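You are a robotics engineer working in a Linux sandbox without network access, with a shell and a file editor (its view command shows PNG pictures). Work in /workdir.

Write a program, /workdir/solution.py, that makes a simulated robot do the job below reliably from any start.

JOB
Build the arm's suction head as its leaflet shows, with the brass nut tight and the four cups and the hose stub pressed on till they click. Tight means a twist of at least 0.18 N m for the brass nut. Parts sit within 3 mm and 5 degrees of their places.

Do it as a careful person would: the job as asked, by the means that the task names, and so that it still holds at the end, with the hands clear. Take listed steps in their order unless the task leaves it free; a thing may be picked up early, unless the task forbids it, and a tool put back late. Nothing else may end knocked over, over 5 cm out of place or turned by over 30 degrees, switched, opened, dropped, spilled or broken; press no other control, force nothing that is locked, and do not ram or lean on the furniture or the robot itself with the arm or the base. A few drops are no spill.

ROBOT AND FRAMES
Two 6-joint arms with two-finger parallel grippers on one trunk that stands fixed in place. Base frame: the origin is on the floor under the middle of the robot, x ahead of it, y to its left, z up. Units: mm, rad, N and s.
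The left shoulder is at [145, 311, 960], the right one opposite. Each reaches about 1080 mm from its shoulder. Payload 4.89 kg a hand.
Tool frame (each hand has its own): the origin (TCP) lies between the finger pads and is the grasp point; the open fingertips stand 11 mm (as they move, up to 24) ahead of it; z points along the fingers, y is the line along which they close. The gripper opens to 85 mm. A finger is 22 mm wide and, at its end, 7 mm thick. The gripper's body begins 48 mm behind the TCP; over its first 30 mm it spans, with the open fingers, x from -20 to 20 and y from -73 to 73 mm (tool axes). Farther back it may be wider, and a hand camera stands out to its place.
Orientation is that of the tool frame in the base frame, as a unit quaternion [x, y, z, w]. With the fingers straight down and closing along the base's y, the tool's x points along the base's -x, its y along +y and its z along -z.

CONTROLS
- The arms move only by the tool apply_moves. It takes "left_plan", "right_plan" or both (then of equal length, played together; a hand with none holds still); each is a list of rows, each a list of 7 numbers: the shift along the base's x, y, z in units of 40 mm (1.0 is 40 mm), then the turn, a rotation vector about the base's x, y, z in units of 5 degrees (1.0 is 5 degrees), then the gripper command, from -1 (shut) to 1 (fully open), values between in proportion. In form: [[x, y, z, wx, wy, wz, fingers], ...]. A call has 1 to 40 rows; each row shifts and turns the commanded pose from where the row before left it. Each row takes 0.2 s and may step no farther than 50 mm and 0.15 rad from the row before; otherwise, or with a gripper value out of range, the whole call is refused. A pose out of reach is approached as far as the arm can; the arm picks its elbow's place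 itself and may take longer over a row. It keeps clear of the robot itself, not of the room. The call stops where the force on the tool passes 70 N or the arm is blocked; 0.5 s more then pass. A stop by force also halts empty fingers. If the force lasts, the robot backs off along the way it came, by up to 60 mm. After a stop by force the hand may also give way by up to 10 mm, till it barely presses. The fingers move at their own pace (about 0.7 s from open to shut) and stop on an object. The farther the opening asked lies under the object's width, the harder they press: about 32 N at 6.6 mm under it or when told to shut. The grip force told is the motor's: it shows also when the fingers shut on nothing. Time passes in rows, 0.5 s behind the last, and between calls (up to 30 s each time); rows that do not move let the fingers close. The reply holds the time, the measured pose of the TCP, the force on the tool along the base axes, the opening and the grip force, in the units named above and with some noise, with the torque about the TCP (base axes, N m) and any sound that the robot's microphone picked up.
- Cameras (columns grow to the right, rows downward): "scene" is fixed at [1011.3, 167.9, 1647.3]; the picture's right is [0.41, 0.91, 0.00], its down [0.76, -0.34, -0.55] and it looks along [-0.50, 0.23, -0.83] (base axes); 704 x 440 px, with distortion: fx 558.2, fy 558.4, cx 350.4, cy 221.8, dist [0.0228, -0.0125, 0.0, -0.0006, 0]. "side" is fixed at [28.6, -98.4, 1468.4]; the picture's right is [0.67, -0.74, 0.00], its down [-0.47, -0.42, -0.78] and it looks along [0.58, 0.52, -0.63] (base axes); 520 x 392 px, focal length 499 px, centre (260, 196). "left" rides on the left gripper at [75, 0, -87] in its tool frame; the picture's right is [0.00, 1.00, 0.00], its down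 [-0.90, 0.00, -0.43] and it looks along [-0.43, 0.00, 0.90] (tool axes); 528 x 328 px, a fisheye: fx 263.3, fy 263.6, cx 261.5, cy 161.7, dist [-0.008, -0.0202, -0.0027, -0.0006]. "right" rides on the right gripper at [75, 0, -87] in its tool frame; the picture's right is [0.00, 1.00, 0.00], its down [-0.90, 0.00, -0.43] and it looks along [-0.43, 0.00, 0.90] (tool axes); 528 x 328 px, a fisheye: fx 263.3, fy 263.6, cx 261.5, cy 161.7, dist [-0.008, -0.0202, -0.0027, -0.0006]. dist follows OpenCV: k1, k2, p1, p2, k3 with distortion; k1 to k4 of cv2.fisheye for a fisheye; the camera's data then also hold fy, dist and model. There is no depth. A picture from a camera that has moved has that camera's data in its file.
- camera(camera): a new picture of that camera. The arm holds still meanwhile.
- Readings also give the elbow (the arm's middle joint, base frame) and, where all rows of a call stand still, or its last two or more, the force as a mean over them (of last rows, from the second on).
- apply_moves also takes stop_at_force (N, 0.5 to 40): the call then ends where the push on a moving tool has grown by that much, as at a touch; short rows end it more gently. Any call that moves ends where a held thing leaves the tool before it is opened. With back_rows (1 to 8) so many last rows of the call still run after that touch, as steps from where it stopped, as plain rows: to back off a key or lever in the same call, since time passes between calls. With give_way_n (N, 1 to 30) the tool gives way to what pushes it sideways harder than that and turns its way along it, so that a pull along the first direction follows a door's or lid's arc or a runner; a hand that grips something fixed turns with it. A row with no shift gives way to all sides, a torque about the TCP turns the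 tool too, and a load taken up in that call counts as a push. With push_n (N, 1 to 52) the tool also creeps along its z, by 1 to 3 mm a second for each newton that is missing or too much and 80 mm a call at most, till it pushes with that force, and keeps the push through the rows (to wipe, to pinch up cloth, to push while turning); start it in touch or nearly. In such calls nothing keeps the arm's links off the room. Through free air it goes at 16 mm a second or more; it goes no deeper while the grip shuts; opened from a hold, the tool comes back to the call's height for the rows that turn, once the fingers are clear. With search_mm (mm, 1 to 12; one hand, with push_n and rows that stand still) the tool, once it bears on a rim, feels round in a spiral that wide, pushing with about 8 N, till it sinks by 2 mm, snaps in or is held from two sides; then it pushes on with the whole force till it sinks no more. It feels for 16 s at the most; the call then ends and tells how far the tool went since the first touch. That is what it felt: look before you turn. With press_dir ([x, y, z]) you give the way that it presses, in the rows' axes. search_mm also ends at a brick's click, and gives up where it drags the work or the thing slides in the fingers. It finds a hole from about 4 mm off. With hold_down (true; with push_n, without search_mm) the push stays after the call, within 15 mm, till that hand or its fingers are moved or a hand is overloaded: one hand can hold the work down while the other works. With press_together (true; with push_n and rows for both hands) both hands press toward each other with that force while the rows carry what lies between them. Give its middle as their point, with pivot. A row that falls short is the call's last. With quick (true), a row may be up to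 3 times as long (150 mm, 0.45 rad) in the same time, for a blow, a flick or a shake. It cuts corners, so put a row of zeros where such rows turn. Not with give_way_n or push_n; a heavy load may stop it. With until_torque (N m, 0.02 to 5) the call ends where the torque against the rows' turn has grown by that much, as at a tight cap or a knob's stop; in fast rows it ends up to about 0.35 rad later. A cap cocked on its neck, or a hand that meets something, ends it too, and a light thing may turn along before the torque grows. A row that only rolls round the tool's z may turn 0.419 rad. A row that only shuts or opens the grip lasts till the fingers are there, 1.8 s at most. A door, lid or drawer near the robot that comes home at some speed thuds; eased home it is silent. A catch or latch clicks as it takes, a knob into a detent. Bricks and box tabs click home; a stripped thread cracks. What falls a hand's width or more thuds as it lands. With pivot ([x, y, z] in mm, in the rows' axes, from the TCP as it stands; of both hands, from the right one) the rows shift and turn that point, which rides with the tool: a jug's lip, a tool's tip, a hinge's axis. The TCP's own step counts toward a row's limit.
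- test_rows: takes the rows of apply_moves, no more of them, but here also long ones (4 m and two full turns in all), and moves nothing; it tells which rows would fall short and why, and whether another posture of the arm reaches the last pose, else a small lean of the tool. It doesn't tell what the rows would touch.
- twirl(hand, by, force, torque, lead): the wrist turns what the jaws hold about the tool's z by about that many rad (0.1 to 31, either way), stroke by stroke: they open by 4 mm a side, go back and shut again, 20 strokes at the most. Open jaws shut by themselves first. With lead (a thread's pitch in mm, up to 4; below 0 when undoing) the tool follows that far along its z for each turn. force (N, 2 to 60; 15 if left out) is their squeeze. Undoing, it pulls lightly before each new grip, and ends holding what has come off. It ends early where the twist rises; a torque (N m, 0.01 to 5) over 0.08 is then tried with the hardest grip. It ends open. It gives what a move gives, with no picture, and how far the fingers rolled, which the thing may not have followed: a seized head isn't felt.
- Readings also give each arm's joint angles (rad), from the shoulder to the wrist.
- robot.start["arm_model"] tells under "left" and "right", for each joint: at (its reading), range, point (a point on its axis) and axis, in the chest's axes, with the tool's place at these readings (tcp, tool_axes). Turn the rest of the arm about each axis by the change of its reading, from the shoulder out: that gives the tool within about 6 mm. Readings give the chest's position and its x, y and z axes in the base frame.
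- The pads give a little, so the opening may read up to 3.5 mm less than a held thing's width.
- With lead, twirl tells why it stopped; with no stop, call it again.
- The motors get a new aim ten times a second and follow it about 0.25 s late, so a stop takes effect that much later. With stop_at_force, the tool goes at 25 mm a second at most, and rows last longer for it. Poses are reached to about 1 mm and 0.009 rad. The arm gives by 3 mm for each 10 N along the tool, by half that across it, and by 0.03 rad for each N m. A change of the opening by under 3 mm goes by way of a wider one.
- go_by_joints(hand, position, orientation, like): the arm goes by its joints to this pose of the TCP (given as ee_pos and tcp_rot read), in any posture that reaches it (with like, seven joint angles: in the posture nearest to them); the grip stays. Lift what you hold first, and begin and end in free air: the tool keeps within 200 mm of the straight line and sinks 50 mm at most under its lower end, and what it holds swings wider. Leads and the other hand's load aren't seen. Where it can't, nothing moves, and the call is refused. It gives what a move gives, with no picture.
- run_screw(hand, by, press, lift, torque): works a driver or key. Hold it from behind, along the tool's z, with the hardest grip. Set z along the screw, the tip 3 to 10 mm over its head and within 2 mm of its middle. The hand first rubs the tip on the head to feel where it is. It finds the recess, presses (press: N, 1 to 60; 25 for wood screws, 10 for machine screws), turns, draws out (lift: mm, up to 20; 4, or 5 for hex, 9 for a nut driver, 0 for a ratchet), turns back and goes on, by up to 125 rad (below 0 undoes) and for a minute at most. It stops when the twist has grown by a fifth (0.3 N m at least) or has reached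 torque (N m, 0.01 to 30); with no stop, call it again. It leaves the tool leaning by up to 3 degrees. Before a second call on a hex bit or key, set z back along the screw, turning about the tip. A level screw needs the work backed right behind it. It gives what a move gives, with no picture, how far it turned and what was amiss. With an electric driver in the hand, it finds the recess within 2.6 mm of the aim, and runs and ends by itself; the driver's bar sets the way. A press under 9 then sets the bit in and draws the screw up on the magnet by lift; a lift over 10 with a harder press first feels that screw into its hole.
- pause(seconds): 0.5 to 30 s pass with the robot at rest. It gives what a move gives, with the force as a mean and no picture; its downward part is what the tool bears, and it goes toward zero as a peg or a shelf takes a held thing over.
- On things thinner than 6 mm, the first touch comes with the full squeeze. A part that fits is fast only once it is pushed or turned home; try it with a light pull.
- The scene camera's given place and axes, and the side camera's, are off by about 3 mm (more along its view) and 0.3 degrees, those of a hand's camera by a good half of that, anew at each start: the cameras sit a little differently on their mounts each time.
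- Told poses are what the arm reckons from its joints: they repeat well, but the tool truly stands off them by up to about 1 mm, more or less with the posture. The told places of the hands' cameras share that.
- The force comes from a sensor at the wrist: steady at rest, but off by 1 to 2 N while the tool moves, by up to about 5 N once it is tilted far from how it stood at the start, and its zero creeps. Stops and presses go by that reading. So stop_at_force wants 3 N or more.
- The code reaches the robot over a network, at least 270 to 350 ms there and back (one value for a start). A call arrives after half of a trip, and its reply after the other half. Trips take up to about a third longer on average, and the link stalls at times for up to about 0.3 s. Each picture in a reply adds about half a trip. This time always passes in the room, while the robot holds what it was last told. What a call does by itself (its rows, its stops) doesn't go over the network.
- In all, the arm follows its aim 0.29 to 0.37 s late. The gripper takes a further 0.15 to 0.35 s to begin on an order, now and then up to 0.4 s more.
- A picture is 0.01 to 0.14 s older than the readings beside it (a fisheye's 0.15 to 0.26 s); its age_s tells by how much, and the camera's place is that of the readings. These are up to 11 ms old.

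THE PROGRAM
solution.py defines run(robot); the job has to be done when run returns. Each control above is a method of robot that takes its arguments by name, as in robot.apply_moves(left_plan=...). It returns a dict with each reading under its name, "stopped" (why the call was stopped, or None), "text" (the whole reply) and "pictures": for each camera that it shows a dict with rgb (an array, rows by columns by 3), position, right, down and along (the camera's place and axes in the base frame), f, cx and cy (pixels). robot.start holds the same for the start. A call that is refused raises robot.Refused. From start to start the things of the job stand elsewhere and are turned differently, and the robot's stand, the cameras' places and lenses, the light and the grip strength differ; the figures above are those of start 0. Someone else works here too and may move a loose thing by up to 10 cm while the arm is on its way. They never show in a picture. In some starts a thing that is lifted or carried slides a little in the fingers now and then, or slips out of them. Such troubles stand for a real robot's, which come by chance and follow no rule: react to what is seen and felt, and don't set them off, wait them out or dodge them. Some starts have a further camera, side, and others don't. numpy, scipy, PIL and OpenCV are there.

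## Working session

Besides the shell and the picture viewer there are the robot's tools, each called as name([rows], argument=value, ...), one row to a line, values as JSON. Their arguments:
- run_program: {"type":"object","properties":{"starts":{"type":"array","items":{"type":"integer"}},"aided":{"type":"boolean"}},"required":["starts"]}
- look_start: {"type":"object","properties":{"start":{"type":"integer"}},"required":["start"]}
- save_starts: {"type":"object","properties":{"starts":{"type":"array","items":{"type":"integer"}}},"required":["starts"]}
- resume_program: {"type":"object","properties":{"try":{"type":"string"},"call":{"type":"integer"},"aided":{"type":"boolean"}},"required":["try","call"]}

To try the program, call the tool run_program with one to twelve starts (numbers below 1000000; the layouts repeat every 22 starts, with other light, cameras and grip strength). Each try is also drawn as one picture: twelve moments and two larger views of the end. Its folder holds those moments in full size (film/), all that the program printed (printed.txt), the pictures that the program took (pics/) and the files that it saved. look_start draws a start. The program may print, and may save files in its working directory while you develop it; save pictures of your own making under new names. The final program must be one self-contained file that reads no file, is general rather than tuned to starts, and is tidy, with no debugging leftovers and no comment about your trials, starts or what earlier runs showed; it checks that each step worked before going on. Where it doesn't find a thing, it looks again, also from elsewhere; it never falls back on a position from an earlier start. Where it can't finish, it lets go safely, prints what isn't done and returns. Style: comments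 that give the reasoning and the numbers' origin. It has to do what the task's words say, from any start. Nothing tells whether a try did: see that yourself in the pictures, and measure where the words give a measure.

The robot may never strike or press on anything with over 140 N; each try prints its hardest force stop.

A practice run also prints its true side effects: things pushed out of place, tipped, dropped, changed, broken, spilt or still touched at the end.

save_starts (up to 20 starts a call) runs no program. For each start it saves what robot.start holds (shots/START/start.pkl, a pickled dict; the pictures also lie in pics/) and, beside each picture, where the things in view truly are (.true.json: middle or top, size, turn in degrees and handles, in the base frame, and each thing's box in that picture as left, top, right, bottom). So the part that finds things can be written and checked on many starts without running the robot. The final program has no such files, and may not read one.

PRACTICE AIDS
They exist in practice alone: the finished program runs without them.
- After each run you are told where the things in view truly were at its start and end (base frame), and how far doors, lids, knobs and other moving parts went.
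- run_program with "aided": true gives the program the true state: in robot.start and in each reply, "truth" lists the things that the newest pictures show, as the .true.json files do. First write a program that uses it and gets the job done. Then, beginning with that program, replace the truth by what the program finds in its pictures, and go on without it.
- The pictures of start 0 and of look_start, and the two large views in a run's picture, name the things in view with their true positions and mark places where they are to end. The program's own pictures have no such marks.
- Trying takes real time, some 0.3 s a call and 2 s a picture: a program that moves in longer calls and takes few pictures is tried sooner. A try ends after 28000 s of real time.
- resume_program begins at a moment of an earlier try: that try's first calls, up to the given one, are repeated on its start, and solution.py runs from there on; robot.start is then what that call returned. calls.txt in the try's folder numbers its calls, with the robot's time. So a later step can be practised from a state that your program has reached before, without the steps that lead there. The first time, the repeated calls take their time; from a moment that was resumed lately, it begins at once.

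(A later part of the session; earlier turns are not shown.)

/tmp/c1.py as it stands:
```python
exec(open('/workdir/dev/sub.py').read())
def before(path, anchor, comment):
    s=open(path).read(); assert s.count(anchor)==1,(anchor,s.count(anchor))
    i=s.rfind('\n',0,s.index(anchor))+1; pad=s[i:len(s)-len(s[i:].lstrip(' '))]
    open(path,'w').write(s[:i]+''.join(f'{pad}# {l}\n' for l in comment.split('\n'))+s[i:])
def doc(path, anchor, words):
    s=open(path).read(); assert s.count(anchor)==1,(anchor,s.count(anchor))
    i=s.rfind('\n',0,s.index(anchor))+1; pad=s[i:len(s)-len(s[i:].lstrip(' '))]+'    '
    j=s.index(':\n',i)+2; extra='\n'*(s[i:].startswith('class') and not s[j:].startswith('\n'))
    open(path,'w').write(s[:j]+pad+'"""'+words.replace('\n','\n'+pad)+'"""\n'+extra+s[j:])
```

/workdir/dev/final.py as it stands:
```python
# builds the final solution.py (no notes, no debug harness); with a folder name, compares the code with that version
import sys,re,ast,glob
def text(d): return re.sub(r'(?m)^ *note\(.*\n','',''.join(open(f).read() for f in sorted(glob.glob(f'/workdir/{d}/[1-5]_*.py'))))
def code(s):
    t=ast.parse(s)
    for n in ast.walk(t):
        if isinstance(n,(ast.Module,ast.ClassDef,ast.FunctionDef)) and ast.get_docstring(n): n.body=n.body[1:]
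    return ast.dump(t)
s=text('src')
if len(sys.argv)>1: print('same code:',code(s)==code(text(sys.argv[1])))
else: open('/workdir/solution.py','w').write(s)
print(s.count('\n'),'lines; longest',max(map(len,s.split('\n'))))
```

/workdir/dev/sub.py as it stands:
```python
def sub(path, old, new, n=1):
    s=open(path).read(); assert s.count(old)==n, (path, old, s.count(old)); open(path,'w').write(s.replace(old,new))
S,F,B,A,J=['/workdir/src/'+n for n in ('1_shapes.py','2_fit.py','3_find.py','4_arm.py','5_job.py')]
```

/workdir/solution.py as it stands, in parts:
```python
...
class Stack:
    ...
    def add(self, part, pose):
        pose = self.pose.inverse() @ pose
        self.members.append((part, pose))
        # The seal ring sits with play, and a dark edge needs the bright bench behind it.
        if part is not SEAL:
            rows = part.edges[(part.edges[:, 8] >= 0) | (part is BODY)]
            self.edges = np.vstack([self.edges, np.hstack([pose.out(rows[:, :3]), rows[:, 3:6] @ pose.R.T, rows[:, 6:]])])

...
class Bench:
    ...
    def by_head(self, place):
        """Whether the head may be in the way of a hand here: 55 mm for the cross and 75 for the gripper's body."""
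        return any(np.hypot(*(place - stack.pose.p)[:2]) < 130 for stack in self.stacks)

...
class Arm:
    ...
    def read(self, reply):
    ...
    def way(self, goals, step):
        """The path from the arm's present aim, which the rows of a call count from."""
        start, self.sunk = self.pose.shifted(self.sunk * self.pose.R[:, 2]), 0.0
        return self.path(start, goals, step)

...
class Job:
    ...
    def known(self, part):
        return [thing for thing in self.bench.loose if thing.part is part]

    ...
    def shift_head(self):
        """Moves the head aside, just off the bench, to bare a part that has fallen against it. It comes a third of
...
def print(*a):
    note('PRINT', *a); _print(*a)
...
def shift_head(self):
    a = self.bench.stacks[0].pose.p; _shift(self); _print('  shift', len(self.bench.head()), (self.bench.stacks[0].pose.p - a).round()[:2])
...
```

```bash
cd /workdir; python dev/final.py; python -m pyflakes solution.py; grep -n "note\b\|note(" solution.py | head; n=$(grep -n "^# -* the job" solution.py | cut -d: -f1); sed -n "$n,+345p" solution.py
```

```text
1815 lines; longest 122
# ---------------------------------------------------------------- the job

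# The leaflet's order, each part with its place on the stack that takes it.
STEPS = [(BODY, None), (STUB, SPIGOT), *[(part, (0, 0)) for part in (IMPELLER, SEAL, FILTER, COVER, CROSS, LIGHT, NUT)],
         *[(CUP, pin) for pin in PINS]]
ALL_ROUND = np.radians(np.arange(0, 360, 7.5))
# Level distances from a shoulder to the head. The builder's upright hand gets to about 885 mm, and it has to reach
# the spigot, 58 mm off the head's axis; nearer than 350 mm its elbow folds up. The helper, leaning outward, gets farther.
NEAREST, WORKING_REACH, BRACING_REACH = 350.0, 828.0, 1095.0
# Spreads for fits: a part that has stayed put in the fingers, one that has slid between the pads (in the tool's axes),
# one on its seat, where it has a few tenths of play, and a seal ring that lies tipped on the neck.
LEVEL = np.array([3, 3, 0.01, 1e-3, 1e-3, 0.1])
IN_PADS = np.array([5, 1, 4, 0.04, 0.15, 0.05])
SEATED = np.array([0.4, 0.4, 0.4, 0.01, 0.01, 0.1])
ASKEW = np.array([1, 1, 1, 0.05, 0.05, 1e-3])
# Degrees. With an upright hand the inner finger's knuckle would meet the shaft before the seal ring is down.
SEAL_LEAN = 36
# The pitch of the 8 mm shaft's thread, the twist that the job asks for, and the twist aimed at (N m).
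PITCH, TIGHT, FIRM = 1.25, 0.18, 0.25
# The nut drags the cross round by a few degrees as it tightens, so the cross is put on this far against that.
CROSS_LEAD = np.radians(2.0)


def grasp(thing, yaw, lean):
    """The tool pose for taking a thing. On an upright part a leaning hand pinches with the low corner of its pads."""
    part, rest, pose = thing.part, thing.rest, tool((0, 0, 0), yaw, lean)
    if rest.tilt:
        # The pads close on the part's axis 5 mm from their ends, but stay 2 mm off the bench.
        pose = pose.shifted(thing.pose.out(rest.hold * UP) - pose.out([0, 0, tip_reach(rest.width) - 5]))
        return pose.shifted(max(BENCH + 2 - hand_shape(rest.width).lowest(pose), 0) * UP)
    # The corner is half a finger's width (11 mm) off the tool's axis, and goes 3 mm past the part's middle.
    inset = 3 if lean and part is not SEAL else 0
    pinch = thing.pose.p + part.tips * UP - part.aside * flat(yaw + np.pi / 2) - inset * flat(yaw)
    return pose.shifted(pinch - pose.out([-11 * bool(lean), 0, tip_reach(part.width)]))


class Load:
    """A part in a hand. held is its pose in the tool frame, and taken what that was at the moment of gripping.
    fast says that the part is caught on the head and cannot be carried off."""

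    def __init__(self, arm, thing, view):
        self.arm, self.thing, self.part, self.width = arm, thing, thing.part, thing.rest.width
        self.held = self.taken = view.tool.inverse() @ thing.pose
        self.lean, self.snapshot, self.fast = lean_of(view.tool), Snapshot(view, self.part, thing.pose), False
        # One picture tells depth poorly. What this fit is off by now is taken off later ones.
        fit = Fit([view], self.part, thing.pose, IN_PADS, reach=1, axes=view.tool.R)
        self.bias = fit.good * (view.tool.into(fit.pose.p) - self.held.p)

    @property
    def pose(self):
        return self.arm.pose @ self.held

    @property
    def there(self):
        """Fingers that have lost their part shut much farther."""
        return self.arm.opening > 0.4 * self.width

    def seen_in(self, view):
        """The load as a thing that hides others in this picture."""
        return [(self.part, view.tool @ self.held)]

    def check(self):
        if not self.arm.holds(self.width):
            raise Trouble(f'the {self.part.name} is not in the fingers')

    def measure(self, view, others):
        """Sees how the part sits in the fingers now. Between flat pads it can slide down, aside and tip.
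        False if it has moved and cannot be made out."""
        if not self.there:
            self.check()
        expected = view.tool @ self.held
        if self.snapshot.matches(view):
            fit = Fit([view], self.part, expected, LEVEL, others, reach=1.5)
            # Closing pads centre a part by a few tenths of a mm; the soft seal ring may swing by a few mm.
            if fit.good and fit.pose.near(expected, 3.5 if self.part is SEAL else 0.8, 0.1):
                self.held = view.tool.inverse() @ fit.pose
            return True
        # It has slid: guesses cover the pads' length (22 mm) and tilts about the fingertips.
        tip = tip_reach(self.width) * UP
        guesses = [view.tool @ Pose(tip + drop * UP, spin([0, tilt, 0])) @ self.taken.shifted(-tip)
                   for drop in (-12, -6, 0, 5, 10, 16) for tilt in np.radians([0, -9, 9, -20, 20, -32, 32, -45, 45])]
        fit = max((Fit([view], self.part, guess, IN_PADS, others, (9, 1), view.tool.R) for guess in guesses),
                  key=lambda f: f.weight)
        if fit.good:
            self.held = (view.tool.inverse() @ fit.pose).shifted(-self.bias)
            self.snapshot = Snapshot(view, self.part, fit.pose)
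        return fit.good

    def check_unmoved(self, view, others):
        """A part that is tipped by over 3.5 degrees or has slid by 6 mm would jam on the shaft or leave the pads."""
        if not (self.measure(view, others) and self.held.near(self.taken, 6, 0.06)):
            raise Trouble(f'the {self.part.name} has slid in the fingers')


class Job:
    """The work. parked holds the arms that are out of the way, and at_head says that the part of the present step
    has been taken to the head."""

    def __init__(self, robot):
        self.robot, self.bench, self.load = robot, Bench(), None
        self.builder, self.helper = Arm(robot, 'left'), Arm(robot, 'right')
        self.parked, self.at_head = set(), False

    # ---- getting about

    def best_pose(self, arm, poses, opening, but=None):
        """Of the tool poses in reach, the one with the most room round it and the least turning, as (room, pose)."""
        points = self.bench.obstacles(poses[0].p, but)
        close = points[np.linalg.norm(points - poses[0].p, axis=1) < 260]
        hand, palm = hand_shape(opening, CAMERA_CASE), Shape([*PALM, CAMERA_CASE])
        other = self.helper if arm is self.builder else self.builder
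        parked = other.posture(other.parking)[3]
        now, rated = sum(arm.posture(arm.pose)[:2]), [(-np.inf, -np.inf, None)]
        for pose in poses:
            heading, roll, slack, wrist = arm.posture(pose)
            # In reach, also 115 mm higher for the way in; clear of the other arm when parked; unlike poses that failed.
            if (abs(roll) < arm.LAST_JOINT - 0.1 and min(slack, arm.posture(pose.shifted(115 * UP))[2]) > 15
                    and np.linalg.norm((wrist[:, None] - parked)[..., :2], axis=2).min() > 150
                    and not any(pose.near(failed.shifted((pose.p - failed.p) * UP), 40, 0.4) for failed in arm.beyond)):
                tall = points[points[:, 2] > wrist[:, 2].min() - 80]
                # 15 mm is room enough. The wrist's housings are balls of 62 mm round their middles.
                room = min(hand.distance(pose.into(close)).min(initial=15), palm.lowest(pose) - BENCH - 3,
                           np.linalg.norm(tall[:, None] - wrist, axis=2).min(initial=wrist[:, 2].min() - BENCH) - 62)
                rated.append((room - 0.8 * abs(heading + roll - now) - 0.3 * roll ** 2, room, pose))
        return max(rated, key=lambda r: r[0])[1:]

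    def safe_level(self, pose):
        """How high the tool has to be in this pose. A load is kept just over the loose parts, so that it cannot fall
        far, until it nears the body. 21 mm over that is more than it could slide in the fingers."""
        hang, standing = hand_shape(0, CAMERA_CASE).lowest(pose), self.bench.standing()
        clear = 21 + max([BENCH + BODY.height] + [p.p[2] + part.height for part, p in self.bench.head()])
        if self.load:
            part, at = self.load.part, pose @ self.load.held
            hang = min(hang, part.lowest(at))
            # 100 mm take in the body with its lug; a hand that leans far has its wrist low as well, 300 mm behind.
            room = part.radius + 100 + 300 * (abs(lean_of(pose)) > 0.65)
            if all(np.hypot(*(p.p - at.p)[:2]) > room for other, p in standing if other is BODY):
                clear = BENCH + 14 + max([CUP.height] + [t.part.height for t in self.bench.loose if t.part is not BODY])
        return clear + pose.p[2] - hang

    def travel(self, arm, goal):
        """To over a goal, rising wherever the way calls for it. A hand that leans far is set upright for the way."""
        for other in {self.builder, self.helper} - {arm} - self.parked:
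            self.park(other)
        self.parked.discard(arm)

        def at(pose, level):
            return pose.shifted((level - pose.p[2]) * UP)

        start, level, way = arm.pose, arm.pose.p[2], []
        upright = [tool(pose.p, pose.yaw) for pose in (start, goal) if lean_of(pose) > 0.65 and goal is not start]
        high = max(level, self.safe_level(start))
        # A load is carried at about half the pace.
        poses = arm.path(at(start, high), [at(pose, high) for pose in upright + [goal]], 25 if self.load else 45)
        for here, there in zip(poses, poses[1:]):
            needed = max(self.safe_level(here), self.safe_level(there), goal.p[2])
            if needed > level + 3:
                level = needed
                way.append(at(here, level))
            way.append(at(there, level))
        end = max(self.safe_level(goal), goal.p[2])
        arm.go(*way, *[at(goal, end)] * bool(level > end + 3), settle=2)

    def rise(self, arm):
        self.travel(arm, arm.pose)

    def park(self, arm):
        """Straight up and then back; if the other arm is in the way of that, away from it first."""
        try:
            arm.go(arm.pose.shifted(max(OVER_ALL - arm.pose.p[2], 0) * UP), arm.parking)
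        except Trouble:
            arm.go(arm.pose.shifted([0, 150 * arm.side, 0]), arm.parking)
        self.parked.add(arm)

    # ---- finding

    def wanted(self):
        """The parts that are still to be fitted."""
        return [part for part, _ in STEPS[len(self.bench.head()):]]

    def known(self, part):
        return [thing for thing in self.bench.loose if thing.part is part]

    def looks_round(self, arm, p):
        """Pictures of a place from three sides, from high enough to show a hand's width round it."""
        for roll in (0, 2, -2):
            yaw = arm.easy_yaw(p) + roll
            self.travel(arm, tool(p + 190 * UP - 30 * flat(yaw), yaw))
            yield arm.look()

    def scene(self):
        return View(self.robot.camera(camera='scene')['pictures']['scene'])

    def overviews(self):
        """Pictures of the whole bench: the scene camera's with the arms out of the way, then the hand's from high up."""
        arm, places = self.builder, self.bench.grid[self.bench.outside < 14]
        for each in {self.builder, self.helper} - self.parked:
            self.park(each)
        yield self.scene()
        for shift in ((0, 0), (-130, 130), (130, -130), (-130, -130), (130, 130)):
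            p = np.append(places.mean(axis=0) + shift, OVER_ALL)
            self.travel(arm, tool(p, arm.easy_yaw(p)))
            yield arm.look()

    def search(self, part):
        """Looks over the whole bench again for a part, standing or fallen."""
        bench = self.bench
        bench.fallen.add(part)
        for view in self.overviews():
            for thing in bench.survey(view, self.wanted()):
                if thing.part is part and all(np.linalg.norm(thing.place - other.place) > 25 for other in bench.loose):
                    bench.loose.append(thing)
            if self.known(part):
                return
        raise Trouble(f'the {part.name} is nowhere to be seen')

    def grasp_ways(self, rest):
        """The ways to take a part that rests so, the best first, as (arm, lean in degrees, turns from its own yaw)."""
        builder, helper = self.builder, self.helper
        if rest.tilt:
            # A fallen part is best taken leaning one way, so that leaning the other way stands it up.
            ways = [(-30, [0]), (-20, [0]), (-25, [-12, 12]), (50, [180]), (0, [0, 180]), (0, [-12, 12, 168, 192]),
                    (25, [0, 180]), (25, [-12, 12, 168, 192])]
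            return [(arm, lean, np.radians(turns) if rest.lying else ALL_ROUND)
                    for lean, turns in ways for arm in (builder, helper)]
        # Each 10 degrees of lean outward bring some 40 mm of reach.
        ways = [(builder, 0), (builder, 15), (builder, 25), (helper, 0), (helper, 15), (helper, 25),
                (builder, 35), (helper, 35)]
        if rest.part is SEAL:
            ways = [(builder, SEAL_LEAN), (helper, SEAL_LEAN)]
        return [(arm, lean, ALL_ROUND) for arm, lean in ways]

    def rate_grasp(self, thing, arm, lean, turns):
        poses = [grasp(thing, thing.yaw + turn, np.radians(lean)) for turn in turns]
        return *self.best_pose(arm, poses, thing.rest.width + 16, thing), arm

    def plan_grasp(self, thing):
        """The arm and pose to take a thing with. The pose is None if it is out of reach."""
        plans = []
        for way in self.grasp_ways(thing.rest):
            plans.append(self.rate_grasp(thing, *way))
            # The map errs on the safe side, so a part that was brought here may be a little short of room.
            if plans[-1][0] > (-3 if thing.brought and not thing.rest.tilt else 2):
                break
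        _, pose, arm = max(plans, key=lambda plan: plan[0])
        return arm, pose

    def approach(self, part):
        """Brings a hand over the part and measures it there. Returns the thing, the arm and the pose to take it in."""
        bench = self.bench
        maybe_hidden = bench.stacks and part in bench.fallen
        for _ in range(10):
            if not self.known(part):
                if maybe_hidden:
                    maybe_hidden = False
                    self.shift_head()
                self.search(part)
            thing = min(self.known(part), key=lambda t: self.builder.distance(t.place) - 1000 * t.brought)
            arm, pose = self.plan_grasp(thing)
            before = Thing(thing.rest, thing.pose)
            if pose:
                # 8 mm a side cover the error of the first sighting.
                arm.asked = thing.rest.width + 16
                self.travel(arm, pose)
            if pose and bench.recognise(arm.look(), thing):
                turn = wrap(thing.yaw - before.yaw) if thing.rest.tilt else 0
                pose = grasp(thing, pose.yaw + turn, lean_of(pose) if thing.rest.tilt or lean_of(pose) > 0.1 else 0)
                room, _ = self.best_pose(arm, [pose], arm.asked, thing)
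                moved = np.linalg.norm(thing.place - before.place) + 50 * abs(turn)
                # If the part is not as planned for, the grasp is planned anew, the sooner the tighter the spot.
                if thing.rest is before.rest and moved < (25 if room > 2 else 3):
                    if room > -2 or not bench.by_head(thing.place):
                        return thing, arm, pose
                    self.shift_head()
            elif not pose or not any(bench.recognise(view, thing) for view in self.looks_round(arm, before.place)):
                bench.loose.remove(thing)
                bench.mistaken.append((part, before.place))
        raise Trouble(f'the {part.name} could not be found')

    # ---- taking and setting down

    def take(self, thing, arm, pose):
        """Looks once more from just above the thing, then goes down on it by feel and grips it."""
        part, others = thing.part, self.bench.standing(thing)
        top = thing.pose.out(part.skin)[:, 2].max()
        arm.go(pose.shifted((top + 10 - hand_shape(thing.rest.width).lowest(pose)) * UP), settle=2)
        fit = locate(arm.look(), part, [thing.pose], others, 4)
        if not fit.good:
            raise Trouble(f'the {part.name} is no longer where it was seen')
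        goal = pose.p + fit.pose.out(part.middle) - thing.pose.out(part.middle)
        thing.pose, = turned(fit.pose, [thing.rest.lying * wrap(pose.yaw - thing.yaw, np.pi)], thing.rest.hold * UP)
        self.grip(thing, arm, goal)

    def grip(self, thing, arm, goal):
        """Goes down by feel, shuts the fingers and notes how the part sits in them."""
        part, others = thing.part, self.bench.standing(thing)
        touched = arm.feel(goal - arm.pose.p, 5)
        if arm.pose.p[2] > goal[2] + (2 if touched else 4):
            arm.beyond += [arm.pose] * (not touched)
            raise Trouble(f'the fingers do not get down to the {part.name}')
        arm.grip(0)
        if not arm.holds(thing.rest.width):
            arm.grip(max(arm.opening, thing.rest.width) + part.play)
            raise Trouble(f'the fingers do not close on the {part.name}')
        view = arm.look()
        gripped = Fit([view], part, thing.pose, others=others, reach=5)
        thing.pose = gripped.pose if gripped.good else thing.pose
        self.bench.loose = [t for t in self.bench.loose if t is not thing]
        self.load = Load(arm, thing, view)

    def reach_for(self, thing):
        """Brings the builder over a thing on the head and returns the pose to take it in."""
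        arm = self.builder
        arm.asked = thing.part.width + thing.part.play
        _, goal = self.best_pose(arm, [grasp(thing, yaw, 0) for yaw in ALL_ROUND], arm.asked)
        if goal is None:
            raise Trouble('the head is out of reach')
        self.travel(arm, goal)
        return goal

    def take_again(self, part, pose):
        """Takes hold of a part that is on the head but not home."""
        thing = Thing(part.upright, pose)
        self.take(thing, self.builder, self.reach_for(thing))

    def shift_head(self):
        """Moves the head aside, just off the bench, to bare a part that has fallen against it. It comes a third of
        the way back, in case it has pushed the part along."""
        arm, bench = self.builder, self.bench
        if not any(bench.find_head(view) for view in self.looks_round(arm, bench.stacks[0].pose.p)):
            raise Trouble('the head is not to be seen')
        shift = bench.way_out(lambda p: NEAREST < arm.distance(p) < WORKING_REACH)
        if shift is None:
            return
        # It is held by its shaft or, once that is on, by the nut: either way 2 mm over the hub of the cross.
        top = BODY if NUT in self.wanted() else NUT
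        goal = self.reach_for(Thing(top.upright, bench.stacks[0].pose.shifted((NUT.seat + 2 - top.tips) * UP)))
        arm.feel(goal.p - arm.pose.p, 5)
        arm.grip(0)
        if arm.holds(top.width) and arm.pose.near(goal, 3, 0.1):
            arm.go(arm.pose.shifted(4 * UP))
            if not arm.feel(shift):
                arm.feel(-shift / 3)
            arm.feel(-10 * UP, 5)
        arm.grip(top.width + top.play)
        bench.move_head(bench.stacks[-1].pose.shifted((arm.pose.p - goal.p) * [1, 1, 0]))
python3.13: No module named pyflakes
```

```bash
cd /workdir; cat > /tmp/c11.py <<'EOF'
exec(open('/tmp/c1.py').read())
sub(J,'''        bench = self.bench
        maybe_hidden = bench.stacks and part in bench.fallen
        for _ in range(10):
            if not self.known(part):
                if maybe_hidden:
                    maybe_hidden = False
                    self.shift_head()
''','''        bench = self.bench
        # The head is moved once if it may hide a fallen part, and once if it is in the hand's way.
        may_hide, may_block = bool(bench.stacks) and part in bench.fallen, True
        for _ in range(10):
            if not self.known(part):
                if may_hide:
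                    may_hide = False
                    self.shift_head()
''')
sub(J,'''                    if room > -2 or not bench.by_head(thing.place):
                        return thing, arm, pose
                    self.shift_head()
''','''                    if not (may_block and room < -2 and bench.by_head(thing.place)):
                        return thing, arm, pose
                    may_block = False
                    self.shift_head()
''')
EOF
python /tmp/c11.py; python dev/final.py; python - <<'EOF'
import ast,re,collections
s=open('/workdir/solution.py').read(); t=ast.parse(s)
words=collections.Counter(re.findall(r'[A-Za-z_]\w*', re.sub(r'#.*','',s)))
defs=set()
for n in ast.walk(t):
    if isinstance(n,(ast.FunctionDef,ast.ClassDef)): defs.add(n.name)
    if isinstance(n,ast.Name) and isinstance(n.ctx,ast.Store): defs.add(n.id)
    if isinstance(n,ast.Attribute) and isinstance(n.ctx,ast.Store): defs.add(n.attr)
print('used once:',[d for d in defs if words[d]<2])
for f in ast.walk(t):
    if isinstance(f,ast.FunctionDef):
        st={n.id for n in ast.walk(f) if isinstance(n,ast.Name) and isinstance(n.ctx,ast.Store)}|{a.arg for a in f.args.args}
        ld={n.id for n in ast.walk(f) if isinstance(n,ast.Name) and isinstance(n.ctx,ast.Load)}
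        u=st-ld-{'_','self'}
        if u: print(f.name,u)
EOF
n=$(grep -n "    def release" solution.py | cut -d: -f1); sed -n "$n,\$p" solution.py | grep -n "#\|\"\"\"" | cut -d: -f2- | cut -c1-135
```

```text
1817 lines; longest 122
used once: ['__matmul__']
        """Opens only as far as it must, as there is little room on the head."""
        """Leans of the hand for setting the load down, the best first: such that it stands, or is well short of the
        tilt at which it would tip over; if it lay on its head, on its side; failing all that, as it was taken."""
        # Beyond these leans the camera or the gripper's body meets the bench.
        """The tool pose that puts the load on a free spot which the builder reaches well."""
        # 25 mm inside each limit, as it may settle aside. A part that may stay lying needs reach for a leaning grasp.
        """Puts the load down by feel, upright if that can be done."""
        # A touch well above the bench means that something lies there which the map does not have.
        """Notes where and how a load is let go of. Unless it stands well, it will be looked for in all its rests."""
        """Gets the part into the builder's hand. One that it cannot take upright is first stood up or brought nearer."""
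    # ---- getting ready
        """Finds the kit and shares out the work. The builder is the arm that would need the less handed over;
        moving the body counts as much as all the other parts."""
        """The head is built where the body stands if both arms reach it there; else the body is moved first."""
        """Finds how the builder's camera sits on its mount, from six pictures of the body. Returns the body's pose."""
        # Turning the hand tells the camera's error across its view from the body's place, and two heights that along it.
    # ---- building
        """Measures the head in this picture and says so, or else goes to look for it from higher up."""
        """The pose of a part when it is home."""
        """Measures the load and the head in one picture. False if the hand had to move off to find the head."""
        """Brings the load over its seat, its foot a little above the shaft, pin or spigot."""
            # The last look is from 8 mm over the mouth. Part and head are in one picture, so the camera's errors cancel.
            # A move of under 4 mm is true to a tenth or so; after a longer one it looks again.
        """The turn still wanting: the cross has an arm over the lug, the light ring a lamp over each arm."""
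        """Lets the load down until it is within so many mm of its seat."""
            # A part that has stuck twice sits on a rim, so it feels round for the hole.
        """Presses ever harder until the click is heard, but no harder than a weak grip holds without sliding."""
        """Opens, goes to this height and angle of the last joint, and shuts again."""
        """The nut looks alike from both sides, but upside down it finds no thread and slides to its seat."""
        """Runs the nut down in strokes of nearly a turn, until it resists close to its seat."""
        # The thread takes the nut 8 mm over its seat, which is seven strokes. The way left is counted by the pitch,
        # as the fingers creep down the nut. 0.08 N m is above the thread's drag and below what turns the head.
        """Grips the nut square on two of its twelve flats, with the last joint near this angle: on flats the fingers
        close farthest and hold the most twist."""
        """Short slow turns, pressing down with this force. The twist is read after each, when its peak has passed.
        Returns the twist that three readings have reached."""
            # The grip is renewed when the pads have crept down the nut or have begun to ride up on its corners.
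        """The helper's pose with its shut fingertips in the path of the hose stub, under the cross, or None."""
        # The stub goes round at 58 mm, and 35 mm up it is clear of both the lug and the cross.
        """Tightens with the helper as a stop. The head is first turned by its nut till the stub is nearly there."""
        # At 34 degrees stub and fingers are a few mm apart: each is some 11 degrees wide to a side, and the lug 14.
            # The helper comes and goes along its own axis, under the builder's hand, whose fingers are set across that.
        """The loose head turns along on the bench at about 0.1 N m, so the helper stops it. Where that cannot be done,
        the builder presses it down instead, with as much as the pads bear without sliding."""
        """Looks for the part on the head: on its seat, or else higher up its shaft, pin or spigot. A seal ring let go of
        off its middle lies tipped by 8 to 16 degrees, 2 to 6 mm to its low side. Returns the pose, or None."""
            # Outlines a little higher up look much alike, so a rival must be clearly better than the seat.
        """Inside the job's 3 mm and 5 degrees. One picture gives the height only roughly, and lower() has felt it."""
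        """Takes an askew ring just above the collar, 60 degrees round from its raised side: nearer to that, the
        inner finger would meet the shaft."""
        """Puts a part on its seat, fastens it and lets go. begun is its pose if it is on the head already."""
        # The nut stops on its thread and the stub and cups on their catches; the seal ring drops the last bit.
        """One step of the leaflet. After a failed try the part may be on the head already, so that is looked at first."""
        """After a step that failed: what is still held goes back on the bench, and the hands go up."""
        """Takes the steps in turn. A step that fails is begun afresh, five times at the most."""
    """Builds the head, and in any case lets go and draws the hands back."""
```

```bash
cd /workdir; cat > /tmp/c12.py <<'EOF'
exec(open('/tmp/c1.py').read())
sub(J,"At 34 degrees stub and fingers are a few mm apart: each is some 11 degrees wide to a side, and the lug 14.","Stub and fingers take up 10 and 17 degrees to a side, so 34 leave a gap of some 7 mm.")
EOF
python /tmp/c12.py; python dev/final.py; python -c "import ast;ast.parse(open('solution.py').read())"; rm -rf src_v7; cp -r src src_v7; md5sum solution.py
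```

```text
1817 lines; longest 122
fcdb06e5afd07db90dbd04300a1d7705  solution.py
```

run_program(starts=[40,41,42,43,44,45,46,47,48,49,50])

```text
start 40: the program ran to its end; ended at 727 s after 355 calls; force stops 0; side effects: none; picture: runs/059_start40/film.png
truly, at the start (base frame, mm): head body middle [735.0, -51.0, 787.0], turned -56.0 degrees; impeller middle [596.0, -75.0, 754.0], turned 104.0 degrees; pleated filter middle [877.0, -45.0, 752.0], turned 20.0 degrees; seal ring middle [528.0, 114.0, 744.0], turned 148.0 degrees; filter cover middle [782.0, 142.0, 754.0], turned 148.0 degrees; nozzle cross middle [715.0, 307.0, 750.0], turned -45.0 degrees; light ring middle [881.0, 72.0, 745.0], turned -29.0 degrees; brass nut middle [919.0, -124.0, 747.0], turned -65.0 degrees; suction cup middle [878.0, 179.0, 754.0], turned 70.0 degrees; suction cup middle [754.0, -197.0, 754.0], turned 59.0 degrees; suction cup middle [707.0, 194.0, 754.0], turned 96.0 degrees; suction cup middle [829.0, -98.0, 754.0], turned -68.0 degrees; hose stub middle [954.0, 52.0, 764.0], turned -56.0 degrees; suction head leaflet middle [993.0, 271.0, 873.0], turned -47.0 degrees
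truly, at the end (base frame, mm): head body middle [716.0, -48.0, 787.0], turned -159.0 degrees; impeller middle [729.0, -44.0, 764.0], turned 11.0 degrees; pleated filter middle [728.0, -44.0, 790.0], turned -161.0 degrees; seal ring middle [729.0, -44.0, 774.0], turned 138.0 degrees; filter cover middle [728.0, -43.0, 792.0], turned 32.0 degrees; nozzle cross middle [729.0, -43.0, 816.0], turned -159.0 degrees; light ring middle [728.0, -43.0, 819.0], turned 142.0 degrees; brass nut middle [729.0, -44.0, 833.0], turned -114.0 degrees; suction cup middle [713.0, -3.0, 828.0], turned -20.0 degrees; suction cup middle [744.0, -83.0, 828.0], turned -93.0 degrees; suction cup middle [769.0, -28.0, 828.0], turned 156.0 degrees; suction cup middle [689.0, -59.0, 828.0], turned 125.0 degrees; hose stub middle [675.0, -64.0, 774.0], turned -73.0 degrees
Trying again: the impeller is no longer where it was seen.
The suction head is built.

start 41: the program ran to its end; ended at 577 s after 301 calls; force stops 0; side effects: none; picture: runs/059_start41/film.png
truly, at the start (base frame, mm): head body middle [760.0, -79.0, 787.0], turned -42.0 degrees; impeller middle [564.0, 213.0, 754.0], turned -9.0 degrees; pleated filter middle [652.0, -233.0, 752.0], turned 80.0 degrees; seal ring middle [593.0, 41.0, 744.0], turned 16.0 degrees; filter cover middle [554.0, -137.0, 754.0], turned 62.0 degrees; nozzle cross middle [687.0, 160.0, 750.0], turned 65.0 degrees; light ring middle [893.0, -170.0, 745.0], turned 57.0 degrees; brass nut middle [849.0, 45.0, 747.0], turned -47.0 degrees; suction cup middle [786.0, 39.0, 754.0], turned -107.0 degrees; suction cup middle [661.0, -97.0, 754.0], turned -130.0 degrees; suction cup middle [698.0, -164.0, 754.0], turned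 -21.0 degrees; suction cup middle [643.0, -25.0, 754.0], turned -62.0 degrees; hose stub middle [827.0, 107.0, 764.0], turned 62.0 degrees; suction head leaflet middle [928.0, 207.0, 873.0], turned -45.0 degrees; yellow heat sink middle [856.0, -293.0, 748.0], turned -45.0 degrees; blue driver module middle [897.0, -334.0, 751.0], turned -45.0 degrees
truly, at the end (base frame, mm): head body middle [737.0, -69.0, 787.0], turned 165.0 degrees; impeller middle [750.0, -72.0, 764.0], turned -174.0 degrees; pleated filter middle [750.0, -73.0, 790.0], turned -71.0 degrees; seal ring middle [750.0, -73.0, 774.0], turned -133.0 degrees; filter cover middle [750.0, -72.0, 792.0], turned -91.0 degrees; nozzle cross middle [750.0, -73.0, 816.0], turned -106.0 degrees; light ring middle [751.0, -73.0, 819.0], turned -46.0 degrees; brass nut middle [750.0, -73.0, 833.0], turned 130.0 degrees; suction cup middle [762.0, -31.0, 828.0], turned -55.0 degrees; suction cup middle [709.0, -61.0, 828.0], turned -175.0 degrees; suction cup middle [739.0, -114.0, 828.0], turned 30.0 degrees; suction cup middle [792.0, -84.0, 828.0], turned -78.0 degrees; hose stub middle [694.0, -57.0, 774.0], turned -35.0 degrees
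The suction head is built.

start 42: the program ran to its end; ended at 229 s after 123 calls; force stops 0; side effects: none; picture: runs/059_start42/film.png
truly, at the start (base frame, mm): head body middle [444.0, -177.0, 787.0], turned -166.0 degrees; impeller middle [413.0, 51.0, 754.0], turned 45.0 degrees; pleated filter middle [734.0, -187.0, 752.0], turned -140.0 degrees; seal ring middle [618.0, -42.0, 744.0], turned -54.0 degrees; filter cover middle [704.0, 90.0, 754.0], turned -113.0 degrees; nozzle cross middle [562.0, 212.0, 750.0], turned -71.0 degrees; light ring middle [684.0, -127.0, 745.0], turned -82.0 degrees; brass nut middle [785.0, 47.0, 747.0], turned -70.0 degrees; suction cup middle [508.0, 11.0, 754.0], turned -68.0 degrees; suction cup middle [855.0, -190.0, 754.0], turned 34.0 degrees; suction cup middle [630.0, -262.0, 754.0], turned -112.0 degrees; suction cup middle [775.0, -291.0, 754.0], turned -15.0 degrees; hose stub middle [848.0, -138.0, 764.0], turned 55.0 degrees; yellow heat sink middle [820.0, -328.0, 748.0], turned -45.0 degrees
truly, at the end (base frame, mm): head body middle [442.0, -176.0, 787.0], turned -166.0 degrees; impeller middle [455.0, -173.0, 764.0], turned 51.0 degrees; pleated filter middle [455.0, -173.0, 790.0], turned -140.0 degrees; seal ring middle [456.0, -173.0, 774.0], turned -51.0 degrees; filter cover middle [455.0, -173.0, 792.0], turned -113.0 degrees; nozzle cross middle [562.0, 212.0, 750.0], turned -71.0 degrees; light ring middle [684.0, -127.0, 745.0], turned -82.0 degrees; brass nut middle [785.0, 47.0, 747.0], turned -70.0 degrees; suction cup middle [508.0, 11.0, 754.0], turned -68.0 degrees; suction cup middle [855.0, -190.0, 754.0], turned 34.0 degrees; suction cup middle [630.0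, -262.0, 754.0], turned -112.0 degrees; suction cup middle [775.0, -291.0, 754.0], turned -15.0 degrees; hose stub middle [399.0, -188.0, 774.0], turned 130.0 degrees
Trying again: the left arm falls short.
Trying again: the left arm falls short.
Trying again: the left arm falls short.
Trying again: the left arm falls short.
Trying again: the left arm falls short.
Giving up: the left arm falls short. Not done: nozzle cross, light ring, brass nut, suction cup, suction cup, suction cup, suction cup.

start 43: the program ran to its end; ended at 589 s after 295 calls; force stops 0; side effects: none; picture: runs/059_start43/film.png
truly, at the start (base frame, mm): head body middle [748.0, 463.0, 787.0], turned 94.0 degrees; impeller middle [536.0, 302.0, 754.0], turned -79.0 degrees; pleated filter middle [812.0, 279.0, 752.0], turned -21.0 degrees; seal ring middle [460.0, 406.0, 744.0], turned -168.0 degrees; filter cover middle [390.0, 301.0, 754.0], turned 153.0 degrees; nozzle cross middle [472.0, 547.0, 750.0], turned 0.0 degrees; light ring middle [622.0, 306.0, 745.0], turned 77.0 degrees; brass nut middle [601.0, 216.0, 747.0], turned 3.0 degrees; suction cup middle [375.0, 534.0, 754.0], turned 26.0 degrees; suction cup middle [686.0, 319.0, 754.0], turned 54.0 degrees; suction cup middle [616.0, 399.0, 754.0], turned 29.0 degrees; suction cup middle [668.0, 532.0, 754.0], turned -114.0 degrees; hose stub middle [591.0, 483.0, 764.0], turned -140.0 degrees; suction head leaflet middle [667.0, 716.0, 873.0], turned 0.0 degrees
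truly, at the end (base frame, mm): head body middle [735.0, 399.0, 787.0], turned -122.0 degrees; impeller middle [742.0, 411.0, 764.0], turned 136.0 degrees; pleated filter middle [742.0, 411.0, 790.0], turned 119.0 degrees; seal ring middle [742.0, 411.0, 774.0], turned -23.0 degrees; filter cover middle [742.0, 411.0, 792.0], turned -67.0 degrees; nozzle cross middle [742.0, 411.0, 816.0], turned 149.0 degrees; light ring middle [742.0, 411.0, 819.0], turned -121.0 degrees; brass nut middle [742.0, 411.0, 833.0], turned 163.0 degrees; suction cup middle [764.0, 448.0, 828.0], turned 62.0 degrees; suction cup middle [779.0, 388.0, 828.0], turned -30.0 degrees; suction cup middle [705.0, 433.0, 828.0], turned -62.0 degrees; suction cup middle [720.0, 374.0, 828.0], turned -25.0 degrees; hose stub middle [711.0, 361.0, 774.0], turned -14.0 degrees; suction head leaflet middle [667.0, 716.0, 873.0], turned 0.0 degrees
The suction head is built.

start 44: the program ran to its end; ended at 564 s after 302 calls; force stops 0; side effects: none; picture: runs/059_start44/film.png
truly, at the start (base frame, mm): head body middle [522.0, 460.0, 787.0], turned 92.0 degrees; impeller middle [703.0, 461.0, 754.0], turned 34.0 degrees; pleated filter middle [791.0, 464.0, 752.0], turned -141.0 degrees; seal ring middle [413.0, 453.0, 744.0], turned 1.0 degrees; filter cover middle [684.0, 587.0, 754.0], turned 51.0 degrees; nozzle cross middle [316.0, 596.0, 750.0], turned -95.0 degrees; light ring middle [629.0, 352.0, 745.0], turned 165.0 degrees; brass nut middle [787.0, 375.0, 747.0], turned 80.0 degrees; suction cup middle [495.0, 352.0, 754.0], turned 9.0 degrees; suction cup middle [324.0, 381.0, 754.0], turned -80.0 degrees; suction cup middle [757.0, 593.0, 754.0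], turned -58.0 degrees; suction cup middle [576.0, 578.0, 754.0], turned -73.0 degrees; hose stub middle [796.0, 664.0, 764.0], turned -29.0 degrees; suction head leaflet middle [540.0, 841.0, 873.0], turned 0.0 degrees
truly, at the end (base frame, mm): head body middle [534.0, 457.0, 787.0], turned 47.0 degrees; impeller middle [524.0, 448.0, 764.0], turned 38.0 degrees; pleated filter middle [524.0, 448.0, 790.0], turned 176.0 degrees; seal ring middle [525.0, 448.0, 774.0], turned -43.0 degrees; filter cover middle [524.0, 448.0, 792.0], turned 35.0 degrees; nozzle cross middle [524.0, 448.0, 816.0], turned -135.0 degrees; light ring middle [524.0, 448.0, 819.0], turned 135.0 degrees; brass nut middle [525.0, 448.0, 833.0], turned 49.0 degrees; suction cup middle [494.0, 478.0, 828.0], turned 100.0 degrees; suction cup middle [555.0, 478.0, 828.0], turned -34.0 degrees; suction cup middle [555.0, 417.0, 828.0], turned -148.0 degrees; suction cup middle [494.0, 417.0, 828.0], turned -148.0 degrees; hose stub middle [564.0, 490.0, 774.0], turned -95.0 degrees
Trying again: the impeller is no longer where it was seen.
The suction head is built.

start 45: the program ran to its end; ended at 663 s after 336 calls; force stops 0; side effects: none; picture: runs/059_start45/film.png
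truly, at the start (base frame, mm): head body middle [933.0, -126.0, 787.0], turned 46.0 degrees; impeller middle [472.0, -15.0, 754.0], turned -138.0 degrees; pleated filter middle [636.0, -233.0, 752.0], turned 82.0 degrees; seal ring middle [720.0, -184.0, 744.0], turned 146.0 degrees; filter cover middle [705.0, 21.0, 754.0], turned -109.0 degrees; nozzle cross middle [665.0, 166.0, 750.0], turned -157.0 degrees; light ring middle [757.0, -273.0, 745.0], turned 120.0 degrees; brass nut middle [819.0, -184.0, 747.0], turned 118.0 degrees; suction cup middle [569.0, 6.0, 754.0], turned -53.0 degrees; suction cup middle [808.0, -355.0, 754.0], turned 162.0 degrees; suction cup middle [759.0, -74.0, 754.0], turned -10.0 degrees; suction cup middle [539.0, -153.0, 754.0], turned -12.0 degrees; hose stub middle [860.0, -2.0, 764.0], turned -67.0 degrees
truly, at the end (base frame, mm): head body middle [614.0, -72.0, 787.0], turned 145.0 degrees; impeller middle [626.0, -80.0, 764.0], turned -37.0 degrees; pleated filter middle [625.0, -79.0, 790.0], turned 153.0 degrees; seal ring middle [625.0, -80.0, 774.0], turned -134.0 degrees; filter cover middle [625.0, -80.0, 792.0], turned -49.0 degrees; nozzle cross middle [625.0, -80.0, 816.0], turned -36.0 degrees; light ring middle [625.0, -80.0, 819.0], turned 175.0 degrees; brass nut middle [625.0, -80.0, 833.0], turned -147.0 degrees; suction cup middle [600.0, -115.0, 828.0], turned 34.0 degrees; suction cup middle [660.0, -105.0, 828.0], turned 74.0 degrees; suction cup middle [650.0, -45.0, 828.0], turned 74.0 degrees; suction cup middle [590.0, -55.0, 828.0], turned -25.0 degrees; hose stub middle [577.0, -47.0, 774.0], turned -19.0 degrees
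The suction head is built.

start 46: the program ran to its end; ended at 297 s after 147 calls; force stops 0; side effects: none; picture: runs/059_start46/film.png
truly, at the start (base frame, mm): head body middle [793.0, -41.0, 787.0], turned 53.0 degrees; impeller middle [700.0, 63.0, 754.0], turned 48.0 degrees; pleated filter middle [929.0, -77.0, 752.0], turned 8.0 degrees; seal ring middle [441.0, -70.0, 744.0], turned 123.0 degrees; filter cover middle [709.0, 169.0, 754.0], turned 131.0 degrees; nozzle cross middle [555.0, 149.0, 750.0], turned 51.0 degrees; light ring middle [625.0, -209.0, 745.0], turned 89.0 degrees; brass nut middle [673.0, -65.0, 747.0], turned 111.0 degrees; suction cup middle [740.0, -197.0, 754.0], turned -27.0 degrees; suction cup middle [621.0, -26.0, 754.0], turned -152.0 degrees; suction cup middle [618.0, 213.0, 754.0], turned -165.0 degrees; suction cup middle [874.0, -211.0, 754.0], turned 74.0 degrees; hose stub middle [765.0, 140.0, 764.0], turned 128.0 degrees; yellow heat sink middle [856.0, -293.0, 748.0], turned -45.0 degrees; blue driver module middle [897.0, -334.0, 751.0], turned -45.0 degrees; red heat sink middle [906.0, -242.0, 748.0], turned -45.0 degrees
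truly, at the end (base frame, mm): head body middle [792.0, -43.0, 787.0], turned 52.0 degrees; impeller middle [784.0, -54.0, 764.0], turned 27.0 degrees; pleated filter middle [784.0, -54.0, 790.0], turned -39.0 degrees; seal ring middle [784.0, -53.0, 774.0], turned 160.0 degrees; filter cover middle [783.0, -53.0, 792.0], turned 131.0 degrees; nozzle cross middle [555.0, 149.0, 750.0], turned 51.0 degrees; light ring middle [625.0, -209.0, 745.0], turned 89.0 degrees; brass nut middle [673.0, -65.0, 747.0], turned 111.0 degrees; suction cup middle [740.0, -197.0, 754.0], turned -27.0 degrees; suction cup middle [621.0, -26.0, 754.0], turned -152.0 degrees; suction cup middle [618.0, 213.0, 754.0], turned -165.0 degrees; suction cup middle [874.0, -211.0, 754.0], turned 74.0 degrees; hose stub middle [820.0, -8.0, 774.0], turned 95.0 degrees
Trying again: the hose stub is no longer where it was seen.
Trying again: the right arm falls short.
Trying again: the right arm falls short.
Trying again: the right arm falls short.
Trying again: the right arm falls short.
Trying again: the right arm falls short.
Giving up: the right arm falls short. Not done: nozzle cross, light ring, brass nut, suction cup, suction cup, suction cup, suction cup.

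start 47: the program ran to its end; ended at 622 s after 315 calls; force stops 0; side effects: none; picture: runs/059_start47/film.png
truly, at the start (base frame, mm): head body middle [791.0, -62.0, 787.0], turned 22.0 degrees; impeller middle [734.0, 48.0, 754.0], turned 83.0 degrees; pleated filter middle [800.0, 147.0, 752.0], turned 30.0 degrees; seal ring middle [568.0, 85.0, 744.0], turned -131.0 degrees; filter cover middle [520.0, -15.0, 754.0], turned 86.0 degrees; nozzle cross middle [676.0, 222.0, 750.0], turned -158.0 degrees; light ring middle [994.0, -4.0, 745.0], turned -126.0 degrees; brass nut middle [770.0, -222.0, 747.0], turned -127.0 degrees; suction cup middle [663.0, 20.0, 754.0], turned 147.0 degrees; suction cup middle [626.0, 130.0, 754.0], turned -70.0 degrees; suction cup middle [647.0, -188.0, 754.0], turned 29.0 degrees; suction cup middle [943.0, -87.0, 754.0], turned 150.0 degrees; hose stub middle [884.0, -134.0, 764.0], turned -24.0 degrees; suction head leaflet middle [959.0, 231.0, 873.0], turned -45.0 degrees
truly, at the end (base frame, mm): head body middle [768.0, -67.0, 787.0], turned 180.0 degrees; impeller middle [782.0, -67.0, 764.0], turned -105.0 degrees; pleated filter middle [781.0, -67.0, 790.0], turned 177.0 degrees; seal ring middle [781.0, -67.0, 774.0], turned 86.0 degrees; filter cover middle [781.0, -67.0, 792.0], turned -132.0 degrees; nozzle cross middle [782.0, -67.0, 816.0], turned 1.0 degrees; light ring middle [781.0, -67.0, 819.0], turned 122.0 degrees; brass nut middle [782.0, -67.0, 833.0], turned 53.0 degrees; suction cup middle [825.0, -66.0, 828.0], turned 58.0 degrees; suction cup middle [781.0, -24.0, 828.0], turned 14.0 degrees; suction cup middle [783.0, -110.0, 828.0], turned 141.0 degrees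; suction cup middle [739.0, -67.0, 828.0], turned -6.0 degrees; hose stub middle [724.0, -67.0, 774.0], turned -151.0 degrees
Trying again: the pleated filter is no longer where it was seen.
The suction head is built.

start 48: the program ran to its end; ended at 674 s after 318 calls; force stops 0; side effects: none; picture: runs/059_start48/film.png
truly, at the start (base frame, mm): head body middle [705.0, -122.0, 787.0], turned -28.0 degrees; impeller middle [537.0, -139.0, 754.0], turned 116.0 degrees; pleated filter middle [869.0, -191.0, 752.0], turned 25.0 degrees; seal ring middle [478.0, -23.0, 744.0], turned -50.0 degrees; filter cover middle [681.0, 34.0, 754.0], turned -14.0 degrees; nozzle cross middle [541.0, 116.0, 750.0], turned -46.0 degrees; light ring middle [798.0, 17.0, 745.0], turned 63.0 degrees; brass nut middle [708.0, -320.0, 747.0], turned -100.0 degrees; suction cup middle [765.0, -268.0, 754.0], turned 109.0 degrees; suction cup middle [957.0, -132.0, 754.0], turned -139.0 degrees; suction cup middle [586.0, -24.0, 754.0], turned -129.0 degrees; suction cup middle [640.0, 147.0, 754.0], turned 136.0 degrees; hose stub middle [668.0, -271.0, 764.0], turned 1.0 degrees; yellow heat sink middle [820.0, -328.0, 748.0], turned -45.0 degrees; blue driver module middle [861.0, -369.0, 751.0], turned -45.0 degrees; red heat sink middle [871.0, -277.0, 748.0], turned -45.0 degrees
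truly, at the end (base frame, mm): head body middle [709.0, -50.0, 787.0], turned 132.0 degrees; impeller middle [718.0, -60.0, 764.0], turned -68.0 degrees; pleated filter middle [719.0, -60.0, 790.0], turned -173.0 degrees; seal ring middle [718.0, -60.0, 774.0], turned 111.0 degrees; filter cover middle [718.0, -60.0, 792.0], turned 146.0 degrees; nozzle cross middle [718.0, -60.0, 816.0], turned 133.0 degrees; light ring middle [719.0, -60.0, 819.0], turned -137.0 degrees; brass nut middle [718.0, -60.0, 833.0], turned 83.0 degrees; suction cup middle [747.0, -92.0, 828.0], turned 17.0 degrees; suction cup middle [689.0, -28.0, 828.0], turned -66.0 degrees; suction cup middle [687.0, -89.0, 828.0], turned -34.0 degrees; suction cup middle [750.0, -31.0, 828.0], turned -143.0 degrees; hose stub middle [679.0, -17.0, 774.0], turned -167.0 degrees
The suction head is built.

start 49: the program ran to its end; ended at 694 s after 344 calls; force stops 0; side effects: none; picture: runs/059_start49/film.png
truly, at the start (base frame, mm): head body middle [848.0, 12.0, 787.0], turned -86.0 degrees; impeller middle [775.0, 168.0, 754.0], turned -73.0 degrees; pleated filter middle [900.0, 121.0, 752.0], turned -128.0 degrees; seal ring middle [528.0, 167.0, 744.0], turned 26.0 degrees; filter cover middle [713.0, -56.0, 754.0], turned 96.0 degrees; nozzle cross middle [671.0, 295.0, 750.0], turned 40.0 degrees; light ring middle [611.0, -27.0, 745.0], turned 83.0 degrees; brass nut middle [892.0, -97.0, 747.0], turned -59.0 degrees; suction cup middle [793.0, -97.0, 754.0], turned -94.0 degrees; suction cup middle [629.0, 59.0, 754.0], turned -153.0 degrees; suction cup middle [624.0, 166.0, 754.0], turned -32.0 degrees; suction cup middle [808.0, 232.0, 754.0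], turned 13.0 degrees; hose stub middle [967.0, -17.0, 764.0], turned 135.0 degrees
truly, at the end (base frame, mm): head body middle [768.0, 41.0, 787.0], turned -126.0 degrees; impeller middle [776.0, 52.0, 764.0], turned -176.0 degrees; pleated filter middle [776.0, 52.0, 790.0], turned -179.0 degrees; seal ring middle [776.0, 52.0, 774.0], turned 7.0 degrees; filter cover middle [776.0, 52.0, 792.0], turned 46.0 degrees; nozzle cross middle [776.0, 52.0, 816.0], turned -36.0 degrees; light ring middle [776.0, 52.0, 819.0], turned -6.0 degrees; brass nut middle [776.0, 52.0, 833.0], turned -7.0 degrees; suction cup middle [801.0, 87.0, 828.0], turned -91.0 degrees; suction cup middle [751.0, 17.0, 828.0], turned -62.0 degrees; suction cup middle [741.0, 77.0, 828.0], turned -77.0 degrees; suction cup middle [811.0, 26.0, 828.0], turned -81.0 degrees; hose stub middle [742.0, 5.0, 774.0], turned -133.0 degrees
Trying again: the hose stub is no longer where it was seen.
The suction head is built.

start 50: the program ran to its end; ended at 670 s after 350 calls; force stops 0; side effects: none; picture: runs/059_start50/film.png
truly, at the start (base frame, mm): head body middle [825.0, -64.0, 787.0], turned -45.0 degrees; impeller middle [876.0, -253.0, 754.0], turned -18.0 degrees; pleated filter middle [971.0, -39.0, 752.0], turned 178.0 degrees; seal ring middle [527.0, -101.0, 744.0], turned 130.0 degrees; filter cover middle [708.0, -24.0, 754.0], turned 111.0 degrees; nozzle cross middle [763.0, 133.0, 750.0], turned -42.0 degrees; light ring middle [786.0, -178.0, 745.0], turned -135.0 degrees; brass nut middle [607.0, -154.0, 747.0], turned -88.0 degrees; suction cup middle [949.0, -110.0, 754.0], turned 141.0 degrees; suction cup middle [628.0, 14.0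, 754.0], turned -95.0 degrees; suction cup middle [889.0, 35.0, 754.0], turned 132.0 degrees; suction cup middle [852.0, 79.0, 754.0], turned -6.0 degrees; hose stub middle [907.0, -179.0, 764.0], turned 159.0 degrees
truly, at the end (base frame, mm): head body middle [676.0, -117.0, 787.0], turned 176.0 degrees; impeller middle [690.0, -119.0, 764.0], turned -142.0 degrees; pleated filter middle [690.0, -118.0, 790.0], turned 123.0 degrees; seal ring middle [690.0, -118.0, 774.0], turned 6.0 degrees; filter cover middle [690.0, -118.0, 792.0], turned 2.0 degrees; nozzle cross middle [689.0, -118.0, 816.0], turned -93.0 degrees; light ring middle [689.0, -118.0, 819.0], turned 57.0 degrees; brass nut middle [690.0, -118.0, 833.0], turned -179.0 degrees; suction cup middle [691.0, -75.0, 828.0], turned -20.0 degrees; suction cup middle [687.0, -161.0, 828.0], turned -142.0 degrees; suction cup middle [646.0, -116.0, 828.0], turned -44.0 degrees; suction cup middle [732.0, -120.0, 828.0], turned 118.0 degrees; hose stub middle [632.0, -114.0, 774.0], turned 49.0 degrees
The suction head is built.
```

```bash
cd /workdir; tail -22 runs/059_start42/calls.txt | cut -c1-260; echo; tail -22 runs/059_start46/calls.txt | cut -c1-260; grep -n "falls short" -B8 runs/057_start7/log.txt | cut -c1-170; ls runs/059_start42 runs/059_start42/pics | head -20
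```

```text
102 193.0 s apply_moves
103 194.9 s apply_moves
104 195.2 s camera
105 198.6 s apply_moves
106 200.1 s apply_moves
107 202.0 s apply_moves
108 202.3 s camera
109 205.6 s apply_moves
110 207.1 s apply_moves
111 209.1 s apply_moves
112 209.3 s camera
113 212.3 s apply_moves
114 213.8 s apply_moves
115 215.8 s apply_moves
116 216.1 s camera
117 219.1 s apply_moves
118 220.6 s apply_moves
119 222.4 s apply_moves
120 222.7 s camera
121 225.9 s apply_moves
122 227.4 s apply_moves
123 228.7 s apply_moves

126 247.4 s apply_moves
127 250.1 s apply_moves
128 250.5 s camera
129 254.6 s apply_moves
130 256.3 s apply_moves
131 259.0 s apply_moves
132 259.4 s camera
133 263.3 s apply_moves
134 264.9 s apply_moves
135 267.6 s apply_moves
136 267.9 s camera
137 271.9 s apply_moves
138 273.6 s apply_moves
139 276.3 s apply_moves
140 276.6 s camera
141 280.8 s apply_moves
142 282.5 s apply_moves
143 285.2 s apply_moves
144 285.7 s camera
145 289.7 s apply_moves
146 291.4 s apply_moves
147 297.2 s apply_moves
258-    close [762.75 477.64 768.  ] yaw -179.9 tilt 180.0 share 0.69/155
259-#120 t=269 l n=4 {'stop_at_force': 5} p=[770.3, 476.1, 766.3] y=-22 F=[-0.1, 0.3, 0.9] T=-0.02 w=71.8 
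260-#121 t=272 l n=2  p=[770.4, 476.1, 766.4] y=-22 F=[0.2, 0.4, 0.7] T=0.0 w=55.5 
261-#122 shot 49 left 
262-    gripped [762.31 478.17 768.  ] yaw -179.9 tilt 180.0 share 0.40/157
263-    set down [649. 213. 775.] lean 76.22 room 5.45
264-#123 t=282 l n=40  p=[647.6, 213.5, 888.5] y=60 F=[0.2, 0.5, 0.0] T=0.01 w=55.5 
265-#124 t=285 l n=14  p=[647.5, 212.9, 898.4] y=60 F=[-0.8, -1.5, 1.0] T=0.0 w=55.5 
266:    PRINT Trying again: the left arm falls short.
runs/059_start42:
calls.txt
film
film.png
pics
printed.txt
solution.py

runs/059_start42/pics:
000_left.json
000_left.png
000_right.json
000_right.png
000_scene.json
000_scene.png
000_side.json
000_side.png
004_right.json
004_right.png
005_scene.json
```

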